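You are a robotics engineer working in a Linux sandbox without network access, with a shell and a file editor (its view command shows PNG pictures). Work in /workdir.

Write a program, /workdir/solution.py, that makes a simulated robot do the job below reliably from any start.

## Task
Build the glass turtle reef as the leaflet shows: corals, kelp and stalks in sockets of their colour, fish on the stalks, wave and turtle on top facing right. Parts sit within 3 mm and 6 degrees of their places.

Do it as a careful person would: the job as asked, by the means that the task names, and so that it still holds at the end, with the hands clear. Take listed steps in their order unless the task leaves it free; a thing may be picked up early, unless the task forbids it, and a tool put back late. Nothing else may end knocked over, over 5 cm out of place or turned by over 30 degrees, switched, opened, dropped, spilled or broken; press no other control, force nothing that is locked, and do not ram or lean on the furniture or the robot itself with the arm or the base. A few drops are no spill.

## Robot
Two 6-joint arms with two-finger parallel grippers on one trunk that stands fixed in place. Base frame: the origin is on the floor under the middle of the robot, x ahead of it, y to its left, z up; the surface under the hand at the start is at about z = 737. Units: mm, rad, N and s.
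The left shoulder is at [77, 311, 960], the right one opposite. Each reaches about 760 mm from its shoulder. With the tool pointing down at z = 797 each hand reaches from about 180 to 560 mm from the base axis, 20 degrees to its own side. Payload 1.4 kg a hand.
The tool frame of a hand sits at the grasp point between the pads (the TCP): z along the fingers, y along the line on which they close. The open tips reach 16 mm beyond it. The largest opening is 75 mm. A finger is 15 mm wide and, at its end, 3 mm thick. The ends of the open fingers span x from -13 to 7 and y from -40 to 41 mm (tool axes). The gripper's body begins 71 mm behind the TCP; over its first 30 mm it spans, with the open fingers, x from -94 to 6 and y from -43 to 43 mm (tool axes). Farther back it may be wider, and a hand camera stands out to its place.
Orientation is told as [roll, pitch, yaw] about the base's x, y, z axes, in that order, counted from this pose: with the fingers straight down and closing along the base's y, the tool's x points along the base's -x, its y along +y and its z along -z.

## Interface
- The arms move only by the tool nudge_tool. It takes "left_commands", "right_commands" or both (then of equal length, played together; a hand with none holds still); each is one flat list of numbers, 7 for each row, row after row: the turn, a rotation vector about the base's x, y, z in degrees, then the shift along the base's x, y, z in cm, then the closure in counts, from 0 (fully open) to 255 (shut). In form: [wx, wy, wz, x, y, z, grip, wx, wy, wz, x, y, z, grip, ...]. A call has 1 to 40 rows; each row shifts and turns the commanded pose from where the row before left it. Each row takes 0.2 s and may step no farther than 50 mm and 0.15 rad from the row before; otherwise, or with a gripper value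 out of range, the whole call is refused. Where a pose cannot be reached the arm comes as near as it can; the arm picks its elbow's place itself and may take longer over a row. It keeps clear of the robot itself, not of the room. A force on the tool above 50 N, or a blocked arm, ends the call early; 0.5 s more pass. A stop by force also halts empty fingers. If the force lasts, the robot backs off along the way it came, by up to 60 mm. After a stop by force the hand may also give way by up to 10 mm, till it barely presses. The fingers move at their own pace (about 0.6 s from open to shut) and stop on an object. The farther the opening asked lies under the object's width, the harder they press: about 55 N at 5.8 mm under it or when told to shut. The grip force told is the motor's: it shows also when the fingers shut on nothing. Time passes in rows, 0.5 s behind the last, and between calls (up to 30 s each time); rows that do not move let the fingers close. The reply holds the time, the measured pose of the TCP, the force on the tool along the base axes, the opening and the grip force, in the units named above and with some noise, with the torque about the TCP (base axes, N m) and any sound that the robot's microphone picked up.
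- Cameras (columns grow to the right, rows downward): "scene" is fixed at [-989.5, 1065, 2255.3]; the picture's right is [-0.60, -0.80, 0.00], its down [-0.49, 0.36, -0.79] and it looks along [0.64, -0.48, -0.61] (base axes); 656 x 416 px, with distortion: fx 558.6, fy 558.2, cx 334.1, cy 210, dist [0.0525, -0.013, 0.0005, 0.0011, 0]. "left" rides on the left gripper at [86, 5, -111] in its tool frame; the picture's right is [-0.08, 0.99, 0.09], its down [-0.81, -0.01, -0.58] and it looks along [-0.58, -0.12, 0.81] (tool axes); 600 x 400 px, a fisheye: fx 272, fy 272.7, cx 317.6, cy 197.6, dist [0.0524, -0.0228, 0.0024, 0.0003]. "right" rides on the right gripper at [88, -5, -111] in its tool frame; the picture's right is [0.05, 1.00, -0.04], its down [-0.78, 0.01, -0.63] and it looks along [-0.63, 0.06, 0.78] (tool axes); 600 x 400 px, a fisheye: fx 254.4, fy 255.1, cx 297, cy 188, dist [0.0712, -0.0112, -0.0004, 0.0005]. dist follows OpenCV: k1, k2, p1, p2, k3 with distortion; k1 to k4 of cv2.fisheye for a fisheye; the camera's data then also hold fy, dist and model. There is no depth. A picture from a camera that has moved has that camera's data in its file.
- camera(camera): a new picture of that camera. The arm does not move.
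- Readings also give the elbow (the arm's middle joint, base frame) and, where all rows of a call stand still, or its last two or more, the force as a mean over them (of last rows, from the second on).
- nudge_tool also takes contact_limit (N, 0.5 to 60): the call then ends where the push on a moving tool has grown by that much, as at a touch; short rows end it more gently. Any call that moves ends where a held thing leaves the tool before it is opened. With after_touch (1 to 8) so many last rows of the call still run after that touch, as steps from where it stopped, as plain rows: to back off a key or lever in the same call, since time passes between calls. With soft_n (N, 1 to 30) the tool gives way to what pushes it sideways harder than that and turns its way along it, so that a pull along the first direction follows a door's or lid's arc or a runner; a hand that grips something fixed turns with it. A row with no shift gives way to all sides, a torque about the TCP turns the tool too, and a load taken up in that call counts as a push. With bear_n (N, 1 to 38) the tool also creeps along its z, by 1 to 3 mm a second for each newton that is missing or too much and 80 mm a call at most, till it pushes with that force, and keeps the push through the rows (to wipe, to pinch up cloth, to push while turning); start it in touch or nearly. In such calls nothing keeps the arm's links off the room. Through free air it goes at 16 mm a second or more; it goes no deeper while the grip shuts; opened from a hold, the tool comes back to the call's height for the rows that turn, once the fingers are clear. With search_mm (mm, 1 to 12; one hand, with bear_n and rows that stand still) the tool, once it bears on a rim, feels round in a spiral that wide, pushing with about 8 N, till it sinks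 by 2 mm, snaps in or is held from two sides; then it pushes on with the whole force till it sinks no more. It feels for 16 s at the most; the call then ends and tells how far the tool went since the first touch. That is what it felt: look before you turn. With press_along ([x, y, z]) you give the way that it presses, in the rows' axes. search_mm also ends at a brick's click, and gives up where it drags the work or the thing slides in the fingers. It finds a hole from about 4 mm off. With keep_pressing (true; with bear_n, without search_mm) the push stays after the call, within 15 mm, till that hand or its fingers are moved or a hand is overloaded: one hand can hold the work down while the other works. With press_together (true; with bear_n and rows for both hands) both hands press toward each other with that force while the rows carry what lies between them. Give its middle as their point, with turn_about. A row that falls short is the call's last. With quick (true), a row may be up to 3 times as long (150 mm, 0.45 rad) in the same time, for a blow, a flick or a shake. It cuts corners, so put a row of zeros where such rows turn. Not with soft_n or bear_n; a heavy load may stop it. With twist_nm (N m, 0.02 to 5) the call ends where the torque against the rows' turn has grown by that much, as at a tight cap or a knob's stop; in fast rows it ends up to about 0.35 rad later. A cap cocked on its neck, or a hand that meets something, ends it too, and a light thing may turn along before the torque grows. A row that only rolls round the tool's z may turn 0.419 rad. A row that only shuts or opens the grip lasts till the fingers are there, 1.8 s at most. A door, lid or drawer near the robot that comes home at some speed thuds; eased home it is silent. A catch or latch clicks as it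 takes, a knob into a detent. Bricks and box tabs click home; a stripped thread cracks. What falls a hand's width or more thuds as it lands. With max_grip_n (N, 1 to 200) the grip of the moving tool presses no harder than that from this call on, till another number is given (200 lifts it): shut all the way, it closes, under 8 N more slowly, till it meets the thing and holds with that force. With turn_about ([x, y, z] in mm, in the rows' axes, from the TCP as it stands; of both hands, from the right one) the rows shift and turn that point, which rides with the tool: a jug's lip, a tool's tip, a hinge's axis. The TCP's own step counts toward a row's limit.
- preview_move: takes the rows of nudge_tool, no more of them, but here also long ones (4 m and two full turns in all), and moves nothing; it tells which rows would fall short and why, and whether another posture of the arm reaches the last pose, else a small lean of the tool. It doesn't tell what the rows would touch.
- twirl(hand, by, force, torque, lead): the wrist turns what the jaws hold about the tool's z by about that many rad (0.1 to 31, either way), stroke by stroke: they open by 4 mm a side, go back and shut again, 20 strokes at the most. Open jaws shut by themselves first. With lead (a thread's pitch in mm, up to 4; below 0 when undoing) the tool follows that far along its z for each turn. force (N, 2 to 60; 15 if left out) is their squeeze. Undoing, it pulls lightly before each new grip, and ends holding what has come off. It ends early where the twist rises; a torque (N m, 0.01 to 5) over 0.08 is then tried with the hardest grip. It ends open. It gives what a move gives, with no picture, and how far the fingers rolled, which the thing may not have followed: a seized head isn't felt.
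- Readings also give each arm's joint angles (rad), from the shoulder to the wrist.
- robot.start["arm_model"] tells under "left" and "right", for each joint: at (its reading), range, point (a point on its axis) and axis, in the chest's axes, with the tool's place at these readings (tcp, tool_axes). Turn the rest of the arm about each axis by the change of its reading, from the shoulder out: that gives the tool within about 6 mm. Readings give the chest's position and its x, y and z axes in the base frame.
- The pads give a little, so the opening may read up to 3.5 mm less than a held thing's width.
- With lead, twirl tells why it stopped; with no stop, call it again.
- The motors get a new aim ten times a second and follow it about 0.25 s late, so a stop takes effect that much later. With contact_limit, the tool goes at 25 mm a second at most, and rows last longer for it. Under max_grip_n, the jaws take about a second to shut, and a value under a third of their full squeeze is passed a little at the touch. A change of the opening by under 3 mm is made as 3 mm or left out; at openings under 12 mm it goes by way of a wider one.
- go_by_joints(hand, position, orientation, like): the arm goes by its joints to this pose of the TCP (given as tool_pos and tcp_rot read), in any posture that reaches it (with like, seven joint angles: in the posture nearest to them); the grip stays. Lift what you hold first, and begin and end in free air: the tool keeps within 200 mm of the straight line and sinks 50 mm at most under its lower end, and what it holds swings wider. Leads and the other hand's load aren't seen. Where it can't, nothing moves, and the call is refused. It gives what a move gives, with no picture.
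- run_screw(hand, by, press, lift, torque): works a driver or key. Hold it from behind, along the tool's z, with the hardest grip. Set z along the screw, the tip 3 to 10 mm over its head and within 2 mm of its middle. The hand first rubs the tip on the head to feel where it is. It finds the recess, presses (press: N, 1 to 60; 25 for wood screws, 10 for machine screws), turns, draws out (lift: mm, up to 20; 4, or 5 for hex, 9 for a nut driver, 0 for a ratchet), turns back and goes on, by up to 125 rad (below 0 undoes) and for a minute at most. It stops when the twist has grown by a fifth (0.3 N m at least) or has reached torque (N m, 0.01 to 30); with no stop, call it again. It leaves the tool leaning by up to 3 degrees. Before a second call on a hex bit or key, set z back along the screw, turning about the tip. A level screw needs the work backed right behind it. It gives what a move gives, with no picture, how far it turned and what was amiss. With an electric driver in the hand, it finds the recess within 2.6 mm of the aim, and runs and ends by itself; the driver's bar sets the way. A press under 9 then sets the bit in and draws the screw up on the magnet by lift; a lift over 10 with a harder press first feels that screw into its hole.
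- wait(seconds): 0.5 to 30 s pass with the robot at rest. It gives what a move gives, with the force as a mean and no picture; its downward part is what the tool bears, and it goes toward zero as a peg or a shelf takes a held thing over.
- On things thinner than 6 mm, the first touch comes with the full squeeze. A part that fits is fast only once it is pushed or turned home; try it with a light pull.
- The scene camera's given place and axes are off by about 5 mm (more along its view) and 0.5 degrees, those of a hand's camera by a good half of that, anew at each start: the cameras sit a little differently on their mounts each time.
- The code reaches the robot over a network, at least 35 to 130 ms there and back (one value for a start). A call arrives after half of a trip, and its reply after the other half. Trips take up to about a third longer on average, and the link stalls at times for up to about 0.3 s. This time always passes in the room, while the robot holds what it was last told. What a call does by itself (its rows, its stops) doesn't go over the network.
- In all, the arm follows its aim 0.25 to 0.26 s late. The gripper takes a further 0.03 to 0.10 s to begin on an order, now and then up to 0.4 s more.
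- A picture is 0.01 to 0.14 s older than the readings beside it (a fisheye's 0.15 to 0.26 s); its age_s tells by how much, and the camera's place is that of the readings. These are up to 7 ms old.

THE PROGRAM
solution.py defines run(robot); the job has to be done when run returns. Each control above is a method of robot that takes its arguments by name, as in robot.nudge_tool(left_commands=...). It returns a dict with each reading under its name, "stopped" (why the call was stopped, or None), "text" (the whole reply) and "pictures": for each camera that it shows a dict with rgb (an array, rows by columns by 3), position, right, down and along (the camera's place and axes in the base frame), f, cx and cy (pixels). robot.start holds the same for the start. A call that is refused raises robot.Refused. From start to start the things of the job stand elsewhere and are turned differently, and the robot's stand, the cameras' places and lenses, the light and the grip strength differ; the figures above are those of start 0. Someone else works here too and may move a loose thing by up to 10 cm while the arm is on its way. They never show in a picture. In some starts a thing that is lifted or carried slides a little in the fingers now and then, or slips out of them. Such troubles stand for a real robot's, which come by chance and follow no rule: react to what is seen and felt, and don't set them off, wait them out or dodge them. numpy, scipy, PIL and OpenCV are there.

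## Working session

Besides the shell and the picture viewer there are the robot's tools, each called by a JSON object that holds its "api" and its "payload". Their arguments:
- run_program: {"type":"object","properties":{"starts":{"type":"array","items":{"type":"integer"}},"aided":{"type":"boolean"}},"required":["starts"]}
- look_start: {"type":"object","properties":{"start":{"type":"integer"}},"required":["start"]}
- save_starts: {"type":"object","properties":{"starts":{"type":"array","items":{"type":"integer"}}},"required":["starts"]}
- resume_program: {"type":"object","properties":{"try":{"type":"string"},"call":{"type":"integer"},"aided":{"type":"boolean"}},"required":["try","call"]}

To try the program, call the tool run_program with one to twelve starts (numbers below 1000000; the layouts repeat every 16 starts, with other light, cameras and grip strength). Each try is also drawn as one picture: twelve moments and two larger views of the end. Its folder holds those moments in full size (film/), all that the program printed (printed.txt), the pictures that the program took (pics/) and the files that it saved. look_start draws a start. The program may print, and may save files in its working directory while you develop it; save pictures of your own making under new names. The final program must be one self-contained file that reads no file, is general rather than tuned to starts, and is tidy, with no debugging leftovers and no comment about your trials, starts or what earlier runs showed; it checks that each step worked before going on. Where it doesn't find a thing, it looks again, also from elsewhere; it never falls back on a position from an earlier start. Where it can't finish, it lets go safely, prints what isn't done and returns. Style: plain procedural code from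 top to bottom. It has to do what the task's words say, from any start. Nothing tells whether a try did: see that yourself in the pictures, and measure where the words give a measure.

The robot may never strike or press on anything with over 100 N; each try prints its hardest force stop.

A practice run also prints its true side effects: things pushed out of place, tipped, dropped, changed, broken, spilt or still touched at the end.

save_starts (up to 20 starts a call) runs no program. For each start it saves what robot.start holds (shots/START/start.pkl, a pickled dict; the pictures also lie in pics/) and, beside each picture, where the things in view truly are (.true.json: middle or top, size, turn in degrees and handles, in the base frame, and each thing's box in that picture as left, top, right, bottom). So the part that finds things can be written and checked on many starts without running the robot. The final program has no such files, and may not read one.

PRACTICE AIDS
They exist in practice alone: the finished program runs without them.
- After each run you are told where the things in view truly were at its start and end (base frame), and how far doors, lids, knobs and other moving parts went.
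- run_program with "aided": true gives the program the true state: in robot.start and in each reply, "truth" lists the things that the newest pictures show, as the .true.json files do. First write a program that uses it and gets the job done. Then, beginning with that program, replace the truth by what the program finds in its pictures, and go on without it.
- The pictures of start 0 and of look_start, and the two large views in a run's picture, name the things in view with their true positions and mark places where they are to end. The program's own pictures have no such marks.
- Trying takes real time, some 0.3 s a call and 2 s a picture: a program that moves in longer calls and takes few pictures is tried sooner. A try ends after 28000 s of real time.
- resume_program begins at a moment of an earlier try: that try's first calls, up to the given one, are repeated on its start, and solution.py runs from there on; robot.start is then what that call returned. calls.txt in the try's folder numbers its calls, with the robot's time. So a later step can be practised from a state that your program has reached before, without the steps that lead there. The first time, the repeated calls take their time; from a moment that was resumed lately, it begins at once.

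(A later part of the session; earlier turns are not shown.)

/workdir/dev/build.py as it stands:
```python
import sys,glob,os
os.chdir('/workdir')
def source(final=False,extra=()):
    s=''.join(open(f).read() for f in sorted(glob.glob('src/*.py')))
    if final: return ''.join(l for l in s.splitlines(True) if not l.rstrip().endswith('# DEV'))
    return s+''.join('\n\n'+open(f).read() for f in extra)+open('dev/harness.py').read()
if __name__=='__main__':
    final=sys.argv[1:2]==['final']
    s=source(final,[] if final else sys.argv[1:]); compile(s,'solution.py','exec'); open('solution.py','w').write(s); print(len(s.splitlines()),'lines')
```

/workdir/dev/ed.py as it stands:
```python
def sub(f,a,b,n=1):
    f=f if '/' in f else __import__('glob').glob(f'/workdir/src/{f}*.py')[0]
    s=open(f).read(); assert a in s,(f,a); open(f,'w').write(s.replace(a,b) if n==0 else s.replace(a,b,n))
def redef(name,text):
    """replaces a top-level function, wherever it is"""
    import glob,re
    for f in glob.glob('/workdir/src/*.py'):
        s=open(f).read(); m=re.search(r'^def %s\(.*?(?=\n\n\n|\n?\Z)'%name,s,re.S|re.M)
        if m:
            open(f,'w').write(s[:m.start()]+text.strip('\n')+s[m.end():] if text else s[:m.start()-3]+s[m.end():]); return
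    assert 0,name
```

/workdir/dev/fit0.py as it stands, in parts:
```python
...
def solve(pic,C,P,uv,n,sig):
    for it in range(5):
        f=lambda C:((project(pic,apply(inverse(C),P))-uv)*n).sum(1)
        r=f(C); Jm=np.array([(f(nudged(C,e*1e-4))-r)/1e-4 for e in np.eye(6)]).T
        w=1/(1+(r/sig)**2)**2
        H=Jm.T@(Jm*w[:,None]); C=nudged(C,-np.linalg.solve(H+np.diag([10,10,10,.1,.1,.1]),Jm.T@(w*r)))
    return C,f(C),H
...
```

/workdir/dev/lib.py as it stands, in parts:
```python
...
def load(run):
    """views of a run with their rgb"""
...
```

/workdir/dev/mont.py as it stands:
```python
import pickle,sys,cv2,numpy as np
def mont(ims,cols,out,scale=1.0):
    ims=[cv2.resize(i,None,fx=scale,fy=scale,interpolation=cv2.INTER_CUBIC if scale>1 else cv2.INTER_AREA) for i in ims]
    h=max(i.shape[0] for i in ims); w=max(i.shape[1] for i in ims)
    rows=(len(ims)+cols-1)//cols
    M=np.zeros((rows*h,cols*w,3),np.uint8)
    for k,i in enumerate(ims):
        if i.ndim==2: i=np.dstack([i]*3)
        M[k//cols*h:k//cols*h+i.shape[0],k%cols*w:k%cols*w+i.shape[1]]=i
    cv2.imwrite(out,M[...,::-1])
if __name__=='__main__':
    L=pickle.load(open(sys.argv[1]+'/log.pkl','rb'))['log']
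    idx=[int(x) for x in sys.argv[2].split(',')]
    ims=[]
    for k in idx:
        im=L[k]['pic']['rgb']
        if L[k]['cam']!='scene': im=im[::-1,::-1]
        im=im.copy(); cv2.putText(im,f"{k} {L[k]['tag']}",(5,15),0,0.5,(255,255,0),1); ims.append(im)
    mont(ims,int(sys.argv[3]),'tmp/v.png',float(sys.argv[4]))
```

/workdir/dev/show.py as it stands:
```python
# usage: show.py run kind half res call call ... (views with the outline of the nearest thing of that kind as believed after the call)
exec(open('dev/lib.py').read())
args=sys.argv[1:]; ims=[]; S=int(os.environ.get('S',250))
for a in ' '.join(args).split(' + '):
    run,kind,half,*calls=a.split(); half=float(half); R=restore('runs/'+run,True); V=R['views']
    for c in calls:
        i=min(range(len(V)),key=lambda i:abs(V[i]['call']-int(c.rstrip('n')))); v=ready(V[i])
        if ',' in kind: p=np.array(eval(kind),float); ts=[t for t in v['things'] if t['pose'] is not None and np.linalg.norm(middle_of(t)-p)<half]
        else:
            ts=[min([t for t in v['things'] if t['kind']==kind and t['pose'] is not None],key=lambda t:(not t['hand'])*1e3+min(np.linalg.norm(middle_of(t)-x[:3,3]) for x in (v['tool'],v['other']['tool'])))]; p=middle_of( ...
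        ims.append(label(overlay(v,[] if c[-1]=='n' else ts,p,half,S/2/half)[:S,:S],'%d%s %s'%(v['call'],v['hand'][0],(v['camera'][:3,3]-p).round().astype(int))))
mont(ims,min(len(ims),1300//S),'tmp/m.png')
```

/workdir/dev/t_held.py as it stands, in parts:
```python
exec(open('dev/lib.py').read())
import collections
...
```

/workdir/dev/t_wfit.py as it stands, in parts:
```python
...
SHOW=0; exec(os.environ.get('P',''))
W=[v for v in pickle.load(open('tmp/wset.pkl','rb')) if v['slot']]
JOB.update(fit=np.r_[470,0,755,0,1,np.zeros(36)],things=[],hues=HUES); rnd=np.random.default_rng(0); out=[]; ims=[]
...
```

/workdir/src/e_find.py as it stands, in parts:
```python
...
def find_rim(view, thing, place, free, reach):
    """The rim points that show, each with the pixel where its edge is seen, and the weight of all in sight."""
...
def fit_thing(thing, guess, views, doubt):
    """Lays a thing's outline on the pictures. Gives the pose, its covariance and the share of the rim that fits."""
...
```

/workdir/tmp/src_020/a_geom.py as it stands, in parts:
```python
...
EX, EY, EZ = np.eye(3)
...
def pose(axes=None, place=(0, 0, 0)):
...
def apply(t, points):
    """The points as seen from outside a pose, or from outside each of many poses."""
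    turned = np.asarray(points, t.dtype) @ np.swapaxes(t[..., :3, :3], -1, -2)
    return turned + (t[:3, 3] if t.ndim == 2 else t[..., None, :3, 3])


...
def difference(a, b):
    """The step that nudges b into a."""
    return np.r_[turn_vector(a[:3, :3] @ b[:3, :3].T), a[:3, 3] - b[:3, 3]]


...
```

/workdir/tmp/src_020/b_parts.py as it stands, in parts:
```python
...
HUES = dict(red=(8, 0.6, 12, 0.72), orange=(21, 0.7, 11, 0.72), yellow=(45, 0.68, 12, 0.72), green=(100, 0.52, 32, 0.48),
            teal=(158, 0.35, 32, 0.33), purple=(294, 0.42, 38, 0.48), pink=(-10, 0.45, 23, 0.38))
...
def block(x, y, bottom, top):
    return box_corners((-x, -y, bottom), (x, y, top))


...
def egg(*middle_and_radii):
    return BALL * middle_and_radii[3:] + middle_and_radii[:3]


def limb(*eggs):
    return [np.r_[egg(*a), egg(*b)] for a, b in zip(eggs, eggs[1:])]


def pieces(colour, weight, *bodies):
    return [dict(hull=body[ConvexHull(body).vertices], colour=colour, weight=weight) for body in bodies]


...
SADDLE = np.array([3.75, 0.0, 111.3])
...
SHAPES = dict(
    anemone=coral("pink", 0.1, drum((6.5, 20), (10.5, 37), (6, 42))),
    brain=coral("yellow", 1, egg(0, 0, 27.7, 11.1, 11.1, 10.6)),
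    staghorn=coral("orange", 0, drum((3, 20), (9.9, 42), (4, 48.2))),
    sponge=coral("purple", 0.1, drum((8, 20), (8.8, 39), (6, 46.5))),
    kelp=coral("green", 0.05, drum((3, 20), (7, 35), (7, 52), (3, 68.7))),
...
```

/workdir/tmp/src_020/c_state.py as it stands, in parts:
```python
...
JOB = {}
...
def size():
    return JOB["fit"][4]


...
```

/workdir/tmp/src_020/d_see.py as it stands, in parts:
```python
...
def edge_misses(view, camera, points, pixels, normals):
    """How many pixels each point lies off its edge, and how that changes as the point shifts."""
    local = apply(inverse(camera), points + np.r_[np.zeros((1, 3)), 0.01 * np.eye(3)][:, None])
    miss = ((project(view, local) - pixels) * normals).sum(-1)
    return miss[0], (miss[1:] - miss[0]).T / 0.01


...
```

View /workdir/tmp/m.png

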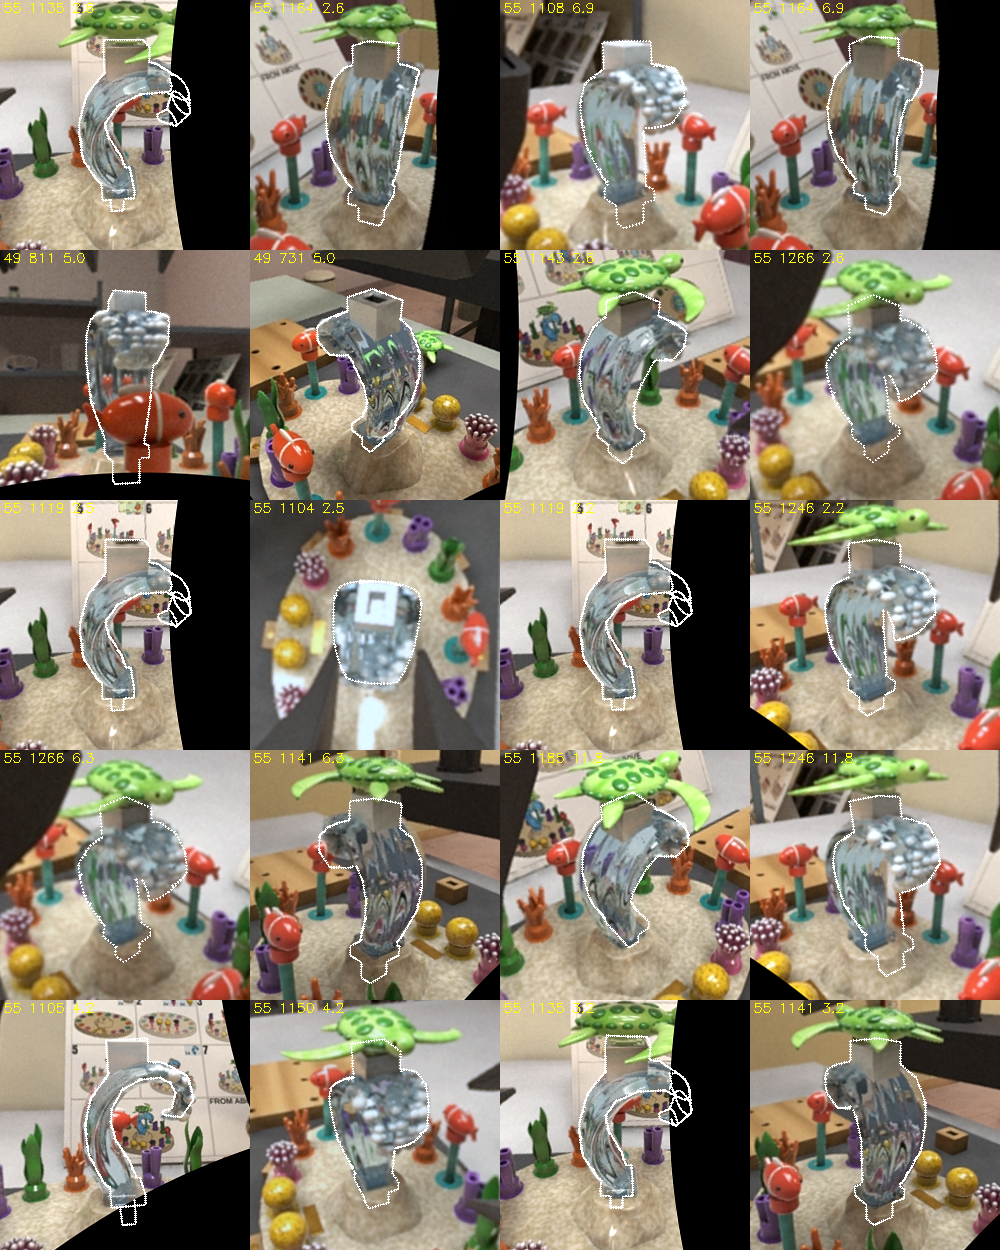

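```bash
cd /workdir && export OMP_NUM_THREADS=1 && sed -i 's/^GA, GB, GC, NEG, LAM = .*/GA, GB, GC, NEG, LAM = 1, 2.5, 5.5, 0.15, 1.5/' src/e_find.py && cat > dev/w_shape.py <<'E'
exec(open('dev/lib.py').read())
W=[v for v in pickle.load(open('tmp/wset.pkl','rb')) if (v['slot'] or v['run'][-2:]!='55') and np.linalg.norm(v['camera'][:3,3]-apply(v['place'],EZ*50))<280]
JOB.update(fit=np.r_[470,0,755,0,1,np.zeros(36)],things=[],hues=HUES)
for v in W: v.update(image=v['image'].astype(np.float32),other=dict(tool=pose(None,(0,0,-3000)),gap=0),key=(v['run'],v['slot'],v['run'][-2:]=='49' and v['call']>800))
E0=np.array([(-0.7, 0, 23.6, 8.7, 11.5, 4), (-6, 0, 34.6, 10, 15, 10), (-13.2, 0, 50, 8.6, 20, 8.6),(-14.8, 0, 64.1, 7.5, 21.5, 7.5), (-12.5, 0, 76.4, 6.2, 23, 6.2), (-3.4, 0, 89.1, 5, 23.5, 5),(8.2, 0, 94.5, 4.7, 22.3, 4.7), (22.4, 0, 94.3, 4, 20.3, 4), (33.1, 0, 88.2, 4, 16.5, 4),(36.6, 0, 78.3, 3, 14.5, 3), (32.2, 0, 68.5, 1.5, 10, 1.5), (25.1, 0, 68.7, 1, 4, 1)])
E=E0.copy(); C=np.array([10.3,11.6]); t=dict(kind='wave',pose=None); n=len(E)
for it,reach in enumerate((7,6,5,4,4,3,3)):
    SHAPES['wave']=pieces("glass",1,block(4.2,7.3,0,15.6),block(*C,15.6,22.2),*limb(*E))+SHAPES['wave'][-1:]
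    A=[];b=[]
    for key in sorted({v['key'] for v in W}):
        vs=[v for v in W if v['key']==key]; JOB['fit'][4]=vs[0]['size']; p=vs[0]['place']
        if it>1:
            p,_,sh=fit_thing(t,p,vs,np.diag([.001,.001,.003,.03,.03,.02] if key[1] else [.03]*3+[2]*3)**2)
            if it==6: print(key,len(vs),difference(p,vs[0]['place'])*[57,57,57,1,1,1],round(sh,2))
        for v in vs:
            rows,_=find_rim(v,t,p,v['sight'].astype(np.float32),reach); X=rows[:,:3]/size()
            miss,sl=edge_misses(v,v['camera'],apply(p,rows[:,:3]),rows[:,6:],rows[:,3:5]); N=sl@p[:3,:3]*size()
            u=np.linspace(0,n-1,111); Eu=np.array([np.interp(u,range(n),c) for c in E.T]).T
            d=np.linalg.norm((X[:,None]-Eu[:,:3])/Eu[:,3:],axis=2)
            for x,m,nn,dd in zip(X,miss,N,d):
                r=np.zeros((n+1,4)); k=dd.argmin()
                if 15.5<x[2]<22.3 and (abs(x[:2])>C-.2).any(): r[n,:2]=abs(nn[:2])
                elif dd[k]<1.08 and not (x[2]>94 and -7<x[0]<14.5 and abs(x[1])<9.5):
                    g=Eu[k,3:]*nn**2/np.linalg.norm(Eu[k,3:]*nn); r[:n]=np.maximum(1-abs(u[k]-np.arange(n)),0)[:,None]*(nn[0],nn[2],g[0]+g[2],g[1])
                else: continue
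                A.append(r.ravel()); b.append(m)
    A=np.array(A);b=np.array(b);x=np.zeros(A.shape[1])
    for _ in range(8):
        w=1/(1+((b+A@x)/(.4*reach))**2)**2; x=-np.linalg.solve(A.T@(A*w[:,None])+60*np.eye(len(x)),A.T@(w*b))
    x=x.reshape(-1,4); E[:,[0,2,3,4,5]]+=x[:n][:,[0,1,2,3,2]]; E[:,3:]=np.maximum(E[:,3:],1); C+=x[n,:2]; print(it,len(b),(abs(b)<1).mean().round(2),abs(x).max().round(2))
print([tuple(e) for e in E.round(1).tolist()],C)
E
python3 dev/w_shape.py
```

```text
0 11433 0.37 1.22
1 11651 0.5 0.59
2 11464 0.57 0.39
3 11144 0.63 0.29
4 11182 0.64 0.22
5 10623 0.7 0.16
('020_start48', 0, False) 4 [ 0.18 -0.58 -1.14  0.32 -0.39 -1.51] 0.66
('020_start49', 0, False) 4 [ 0.93 -1.21 -0.39  0.99 -0.09 -1.14] 0.75
('020_start49', 1, False) 13 [-0.01  0.04 -0.18  0.04  0.01 -0.04] 0.63
('020_start49', 1, True) 3 [ 0.04  0.01  0.06 -0.   -0.01  0.01] 0.6
('020_start52', 0, False) 3 [-1.15  0.28 -0.08 -0.56 -0.54  1.11] 0.53
('020_start54', 0, False) 3 [-0.08  0.24 -0.12 -0.22 -0.2  -0.12] 0.69
('020_start54', 1, False) 16 [ 0.08 -0.15  0.01 -0.04 -0.04  0.01] 0.68
('020_start55', 1, False) 23 [ 0.01  0.08 -0.01  0.02  0.01 -0.  ] 0.52
('020_start59', 0, False) 3 [-1.58  0.52 -0.94 -0.25 -0.5   0.3 ] 0.51
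6 10623 0.71 0.16
[(-0.9, 0.0, 23.6, 9.2, 10.8, 4.5), (-6.2, 0.0, 34.5, 11.2, 15.1, 11.2), (-12.5, 0.0, 50.1, 10.5, 20.4, 10.5), (-14.4, 0.0, 64.5, 8.8, 22.7, 8.8), (-11.4, 0.0, 76.1, 8.1, 23.5, 8.1), (-2.8, 0.0, 88.2, 7.2, 23.4, 7.2), (7.3, 0.0, 94.1, 6.5, 22.5, 6.5), (23.1, 0.0, 94.9, 5.1, 20.6, 5.1), (33.7, 0.0, 89.5, 4.3, 17.5, 4.3), (38.2, 0.0, 80.0, 4.2, 15.4, 4.2), (34.7, 0.0, 68.6, 2.1, 9.9, 2.1), (25.5, 0.0, 68.2, 1.1, 3.0, 1.1)] [10.73 11.6 ]
```

```bash
cd /workdir && export OMP_NUM_THREADS=1 && python3 - <<'E'
exec(open('dev/ed.py').read())
f='dev/w_shape.py'
sub(f,"E=E0.copy();","K=float(sys.argv[1]); E=E0.copy();")
sub(f,"*limb(*E))","*[np.vstack([egg(e[0],s*max(e[4]-K*e[3],0),e[2],e[3],K*e[3],e[3]) for e in E[i:i+2] for s in (-1,1)]) for i in range(n-1)])")
sub(f,"d=np.linalg.norm((X[:,None]-Eu[:,:3])/Eu[:,3:],axis=2)","D=X[:,None]-Eu[:,:3]; D[...,1]=np.maximum(abs(D[...,1])-np.maximum(Eu[:,4]-K*Eu[:,3],0),0)/K; d=np.linalg.norm(D,axis=2)/Eu[:,3]")
sub(f,"g=Eu[k,3:]*nn**2/np.linalg.norm(Eu[k,3:]*nn); ","")
sub(f,"g[0]+g[2],g[1])","np.linalg.norm(nn*(1,K,1))-K*abs(nn[1]),abs(nn[1]))")
sub(f,"if it==6: print(key","if 0: print(key")
sub(f,"; print(it,len(b)","\nprint(K,(abs(b)<.7).sum(),len(b)")
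sub(f,"[tuple(e) for e in E.round(1).tolist()]","[tuple(e) for e in E[:,[0,2,3,4]].round(1).tolist()]")
E
printf '%s\n' 0.7 1.1 1.5 2 | xargs -P 2 -n 1 python3 dev/w_shape.py
```

```text
1.1 5182 10514 0.67 0.19
[(-1.1, 23.6, 9.1, 10.6), (-6.2, 34.6, 10.6, 15.0), (-12.4, 49.9, 8.7, 20.0), (-14.7, 63.9, 6.7, 22.4), (-11.1, 76.3, 6.5, 22.9), (-2.8, 88.0, 3.5, 23.4), (7.5, 93.8, 4.4, 22.2), (24.6, 95.1, 3.7, 20.3), (33.7, 89.3, 4.0, 17.0), (38.5, 81.4, 3.2, 15.4), (35.4, 68.6, 1.6, 9.6), (25.5, 68.3, 1.0, 2.7)] [10.67 11.63]
0.7 4887 10114 0.66 0.16
[(-1.4, 23.6, 8.7, 10.2), (-6.7, 34.7, 9.0, 14.7), (-12.5, 49.8, 7.5, 19.8), (-15.1, 64.0, 6.1, 22.2), (-11.4, 76.2, 6.1, 22.9), (-2.6, 88.0, 2.8, 23.3), (7.7, 94.1, 3.6, 22.2), (24.7, 95.0, 3.4, 20.2), (33.4, 89.6, 3.9, 16.9), (38.5, 81.4, 3.0, 15.1), (35.3, 68.4, 1.3, 9.4), (25.4, 68.4, 1.0, 2.7)] [10.63 11.64]
1.5 5090 10416 0.66 0.7
[(-1.3, 23.9, 9.1, 8.8), (-6.7, 35.7, 11.3, 11.0), (-12.2, 50.0, 10.0, 20.2), (-14.6, 63.9, 7.1, 22.6), (-11.1, 76.3, 7.0, 23.1), (-2.9, 88.0, 4.2, 23.4), (7.5, 93.8, 4.8, 22.3), (24.2, 95.1, 3.8, 20.4), (33.8, 89.3, 4.0, 17.2), (38.4, 81.2, 3.3, 15.5), (35.2, 68.7, 1.7, 9.5), (25.5, 68.2, 1.0, 2.8)] [10.68 11.57]
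2.0 4985 10005 0.67 0.33
[(-1.0, 24.3, 8.6, 9.4), (-6.1, 35.2, 10.8, 9.4), (-12.5, 50.1, 10.4, 20.1), (-14.3, 64.3, 8.1, 22.6), (-11.3, 76.2, 7.5, 23.2), (-2.8, 88.1, 5.3, 23.4), (7.4, 93.8, 5.3, 22.4), (23.6, 95.2, 4.1, 20.5), (33.9, 89.3, 4.0, 17.3), (38.3, 80.9, 3.5, 15.5), (34.9, 68.7, 1.7, 9.6), (25.5, 68.3, 1.0, 2.9)] [10.67 11.44]
```

```bash
cd /workdir && export OMP_NUM_THREADS=1 && python3 - <<'E'
exec(open('dev/ed.py').read())
redef('wave','''
def wave():
    sections = ((-1.1, 23.6, 8.8, 10.6), (-6.2, 34.6, 10.3, 15), (-12.4, 49.9, 8.5, 20), (-14.7, 63.9, 6.6, 22.4),
                (-11.1, 76.3, 6.4, 22.9), (-2.8, 88, 4.5, 23.4), (7.5, 93.8, 4.3, 22.2), (24.6, 95.1, 3.7, 20.3),
                (33.7, 89.3, 4, 17), (38.5, 81.4, 3.2, 15.4), (35.4, 68.6, 1.6, 9.6), (25.5, 68.3, 1, 2.7))
    ribs = [np.r_[egg(x, half - r, z, r, r, r), egg(x, r - half, z, r, r, r)] for x, z, r, half in sections]
    body = [np.r_[a, b] for a, b in zip(ribs, ribs[1:])]
    return (pieces("glass", 1, block(4.2, 7.3, 0, 15.6), block(10.6, 11.6, 15.6, 22.2), *body[:7])
            + pieces("glass", 0.4, *body[7:]) + pieces("white", 0, block(10.6, 9.4, -17, 0) + SADDLE))
''')
E
printf '%s\n' "GA=1" "GA=1.5;GB=3;GC=5.5" "GA=.5;GB=2;GC=5;NEG=.1" "LAM=3" "NEG=.25" "GC=6.3;NEG=.1" | xargs -P 2 -I{} sh -c 'P="{}" python3 dev/t_wfit.py' | sed -E 's/ +/ /g; s/.mm deg.*median//'
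```

```text
GA=1.5;GB=3;GC=5.5 50 | [0.91 0.91 0.62 1.03 1.04 0.61 0.25 0.36] worst10% [ 1.93 3.41 -0.49 3.95 5.61 -0.48 0.37 0.45] wrong [ 5 13] bias [-0.04 -0.03 -0.33 -0.03 -0.34 -0.14]
GA=1 50 | [1.05 1. 0.59 0.98 1.02 0.59 0.25 0.34] worst10% [ 1.93 2.48 -0.47 2.7 3.78 -0.46 0.36 0.45] wrong [5 9] bias [-0.08 -0.15 -0.24 0.1 -0.25 -0.1 ]
LAM=3 50 | [1.04 0.89 0.59 1.04 1. 0.59 0.25 0.33] worst10% [ 2.17 2.7 -0.47 3.55 3.06 -0.45 0.37 0.44] wrong [7 9] bias [-0.08 -0.17 -0.24 0.05 -0.33 -0.15]
GA=.5;GB=2;GC=5;NEG=.1 50 | [0.8 0.92 0.67 0.85 0.96 0.66 0.31 0.4 ] worst10% [ 2.02 2.14 -0.57 2.99 2.6 -0.54 0.41 0.47] wrong [ 6 10] bias [-0.15 -0.04 -0.24 0.01 -0.27 -0.06]
GC=6.3;NEG=.1 50 | [1.27 1.28 0.36 1.39 1.55 0.37 0.15 0.23] worst10% [ 2.32 2.86 -0.19 4.57 5.83 -0.19 0.27 0.37] wrong [10 16] bias [-0.13 -0.2 -0.39 0.24 -0.56 -0.22]
NEG=.25 50 | [1.03 0.98 0.59 0.98 1.04 0.59 0.22 0.31] worst10% [ 1.88 2.47 -0.46 3.74 4.9 -0.46 0.31 0.46] wrong [5 9] bias [-0.08 -0.07 -0.25 0.14 -0.24 -0.1 ]
```

```bash
cd /workdir && export OMP_NUM_THREADS=1 && sed -i 's/^GA, GB, GC, NEG, LAM = .*/GA, GB, GC, NEG, LAM = 0.7, 2.2, 5.2, 0.15, 1.5/' src/e_find.py && dev/evr 020_start52 735 900 | grep -v PLAN;  dev/evr 020_start59 890 1060 | grep -v PLAN | cut -c1-100
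```

```text
== 020_start52
[736] CONFIRM wave 1 0.59 [2.12 -1.87 -0.6 0.32 -0.44 -0.36]
[739] TAKE wave right gap 26.0 of 23.4 lean 45
[745] HELD wave 2 0.36 [-1.07 1.04 2.64 2.64 1.67 0.79]
[750] HELD wave 2 0.33 [-0.23 1.68 1.53 0.01 -1.68 1.59]
[752] CONFIRM wave 1 0.43 [-0.78 -0.29 -0.38 0.46 0.25 0.56]
[755] TAKE wave left gap 20.6 of 21.0 lean 72
[762] HELD wave 2 0.28 [2.51 1.18 -0.83 -3.93 4.15 0.74]
[772] TAP wave 0 [-0.25 0.04 0.82] [-2.04 -0.53 -14.37] [-3.1, 0.2, 8.8]
[777] CONFIRM wave 2 0.29 [0.69 2.78 -6.41 0.01 -0.07 0.93]
[780] CONFIRM wave 1 0.34 [0.29 -1.14 0.15 -0.03 0.07 -0.52]
[786] TAKE wave right gap 21.6 of 21.0 lean 88
[793] HELD wave 2 0.19 [0.29 0.38 -6.51 -1.2 0.01 2.34]
[798] HELD wave 2 0.27 [-3.61 -2.75 4.32 0.97 -6.04 1.36]
[803] TAP wave 0 [0.12 -0.23 1.17] [2.3 2.79 1.61] [1.0, 3.0, 1.2]
[814] TAP wave 1 [-0.53 -0.11 1.92] [0.77 2.39 1.55] [2.0, 2.0, -0.1]
[820] TAP wave 2 [-0.26 1.04 2.15] [2.57 4.43 1.49] [2.3, 3.0, 0.4]
[831] TAP wave 3 [1.42 -0.84 1.63] [2.61 0.7 1.34] [1.4, 2.3, 1.4]
[843] TAP wave 4 [-1.23 0.45 1.51] [-0.16 2.28 1.1] [2.1, 2.7, 0.9]
[849] HELD wave 2 0.23 [4.71 -3.4 2.68 2.73 8.84 5.83]
[854] HELD wave 2 0.24 [2.91 -1.83 -1.44 4.12 5.16 0.47]
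[858] HELD wave 2 0.26 [1.6 0.01 5.44 -0.62 2.99 0.62]
[863] TAP wave 0 [-0.04 -0.33 1.65] [2.02 2.68 2.18] [1.9, 3.2, 0.5]
[870] TAP wave 1 [-0.85 -0.48 1.77] [2.72 3.99 2.03] [2.2, 2.1, 1.2]
[877] TAP wave 2 [0.14 1.21 1.87] [3.58 5.55 2.32] [1.5, 1.7, 0.0]
[888] TAP wave 3 [0.83 -1.02 2.1] [4.75 3.77 1.65] [1.7, 2.0, 2.3]
[896] TAP wave 4 [-1.52 0.68 1.62] [1.15 4.69 2.01] [0.9, 3.0, 0.6]
== 020_start59
[891] TAKE wave left gap 26.4 of 23.6 lean 3
[899] HELD wave 2 0.42 [2.23 -2.81 0.38 0.76 -1.52 0.41]
[904] HELD wave 2 0.39 [0.09 -1.33 0.57 -0.71 -0.21 -0.]
[909] HELD wave 2 0.40 [0.22 -3.32 -0.12 -1. 0.66 -0.43]
[913] HELD wave 2 0.39 [-0.63 0.31 -2.05 3.09 1.58 0.89]
[915] CONFIRM wave 1 0.52 [3.61 2.89 1.34 0.32 1.53 1.44]
[923] HELD wave 2 0.35 [-2.93 1.99 6.2 -4.75 -1.99 0.65]
[927] HELD wave 2 0.42 [-1.8 -2.69 2.76 -1.45 1.35 1.57]
[929] CONFIRM wave 1 0.56 [3.23 2.03 2.67 -0.79 1.22 1.35]
[936] TAKE wave right gap 22.0 of 21.2 lean 74
[944] HELD wave 2 0.50 [2.14 2.13 -4.69 0.68 3.32 -0.57]
[957] TAP wave 0 [0.42 0.42 2.14] [5.72 3.02 0.6] [-0.8, 0.7, 4.5]
[964] TAP wave 1 [-0.19 -0.32 1.83] [4.07 4.26 1.18] [-0.2, 1.9, 1.0]
[970] TAP wave 2 [-0.21 1.03 1.4] [4.13 5.89 1.11] [0.6, -0.2, -0.7]
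[980] TAP wave 3 [0.82 -0.38 1.54] [2.78 -2.39 -0.47] [-1.2, 0.9, 2.6]
[993] TAP wave 4 [-1.44 0.08 1.36] [1.82 1.98 0.81] [0.4, 1.3, 1.1]
[999] HELD wave 2 0.36 [0.16 4.34 -0.82 -8.4 0.44 10.49]
[1004] HELD wave 2 0.31 [1.97 -3.22 -7.34 14.83 2.66 -3.16]
[1007] CONFIRM wave 1 0.42 [-2.16 -1.82 3.82 -1.14 0.68 -0.54]
[1014] TAKE wave left gap 0.0 of 23.6 lean 49
[1021] HELD wave 2 0.41 [-2.46 2.95 -2.13 -3.47 -6.19 2.11]
[1034] TAP wave 0 [2.71 1.14 2.59] [7.91 1.97 2.84] [-0.1, 1.2, 4.4]
[1047] TAP wave 1 [0.97 1. 2.17] [3.52 0.98 1.43] [0.0, 1.0, 5.0]
[1055] TAP wave 2 [0.43 1.52 2.] [5.93 3.69 1.78] [-0.6, -0.2, 6.2]
```

```bash
cd /workdir && export OMP_NUM_THREADS=1 && python3 dev/show.py 020_start52 wave 80 760 762 777 796 798 + 020_start59 wave 80 889 929 942 944 999 + 020_start48 wave 80 855 866 872 884 895;  dev/evr 020_start48 845 905 | cut -c1-150
```

```text
== 020_start48
[845] CONFIRM fish 2 0.75 [0.84 -2.03 -0.98 -0.93 0.64 -0.53]
[845] PLAN 18 wave 8.0 [-154.5 20.45 18.22] ['right', 19.38]
[851] CONFIRM wave 3 0.53 [-0.3 0.36 -0.36 -0.8 1.73 0.19]
[851] search wave [-111.35 63.5 33.45] 0.49 [-155.02 22.01 15.98] up [0.68 0.71 0.17] x [-0.73 0.67 0.11]
[851] PLAN 18 wave 8.0 [-155.3 22.18 18.41] ['right', 19.38]
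[854] CONFIRM wave 1 0.47 [0.48 -1.78 0.05 -0.93 -0.45 -0.79]
[857] TAKE wave right gap 20.7 of 19.4 lean 24
[859] PLAN 18 wave 5.7 [-159.28 19.71 44.62] ['left', 21.62, ([-129.77, -13.63, 147.22])]
[863] HELD wave 2 0.42 [-5.17 -6.1 -2.14 4.61 -3.68 3.43]
[865] CONFIRM wave 1 0.18 [1.65 0.94 1.14 -0.23 -0.4 0.01]
[865] CONFIRM wave 1 0.18 [1.65 0.94 1.14 -0.23 -0.4 0.01]
[865] PLAN 18 wave 7.1 [-130.23 -19.36 136.82] ['left', 21.62, ([-129.73, -13.5 , 147.22])]
[870] HELD wave 2 0.38 [1.39 5.04 -6.07 -4.41 5.91 -2.24]
[873] CONFIRM wave 1 0.17 [0.04 0.27 6.03 -0.36 -0.02 0.27]
[873] CONFIRM wave 1 0.17 [0.04 0.27 6.03 -0.36 -0.02 0.27]
[873] PLAN 18 wave 8.6 [-137.08 -9.74 134.56] ['left', 21.62, ([-129.71, -13.52, 147.22])]
[878] HELD wave 2 0.38 [0.3 1.69 0.91 -1.39 -1.95 -2.]
[881] CONFIRM wave 1 0.30 [2.29 1.66 7.63 0.82 -0.76 0.97]
[881] PLAN 18 wave 10.4 [-133.82 -18.24 137.94] ['left', 21.62, ([-129.73, -13.45, 147.22])]
[886] HELD wave 2 0.36 [-2.4 -7.35 -13.97 5.92 0.01 1.8]
[886] PLAN 18 wave 9.9 [-128.45 -15.27 137.26] ['left', 21.62, ([-129.73, -13.49, 147.22])]
[891] HELD wave 2 0.34 [-19.71 -16.92 -8.15 19.58 -21.89 5.21]
[893] CONFIRM wave 1 0.02 [-0.07 -0.16 -1.97 0.04 0.02 -0.02]
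[893] CONFIRM wave 1 0.02 [-0.07 -0.16 -1.97 0.04 0.02 -0.02]
[893] PLAN 18 wave 10.4 [-110.88 -37.06 147.17] ['left', 21.62, ([-124.5 , -165.03, 255.72])]
[898] HELD wave 2 0.16 [18.06 24.1 -1.84 -19.27 14.87 -11.24]
[898] PLAN 18 wave 12.4 [-129.15 -167.44 248.39] ['left', 21.62, ([-124.5 , -165.14, 255.72])]
[902] HELD wave 2 0.11 [15.54 12.7 -4.02 -12.06 14.26 -10.73]
[902] PLAN 18 wave 14.4 [-129.36 -167.43 248.33] ['left', 21.62, ([-124.33, -165.06, 255.72])]
```

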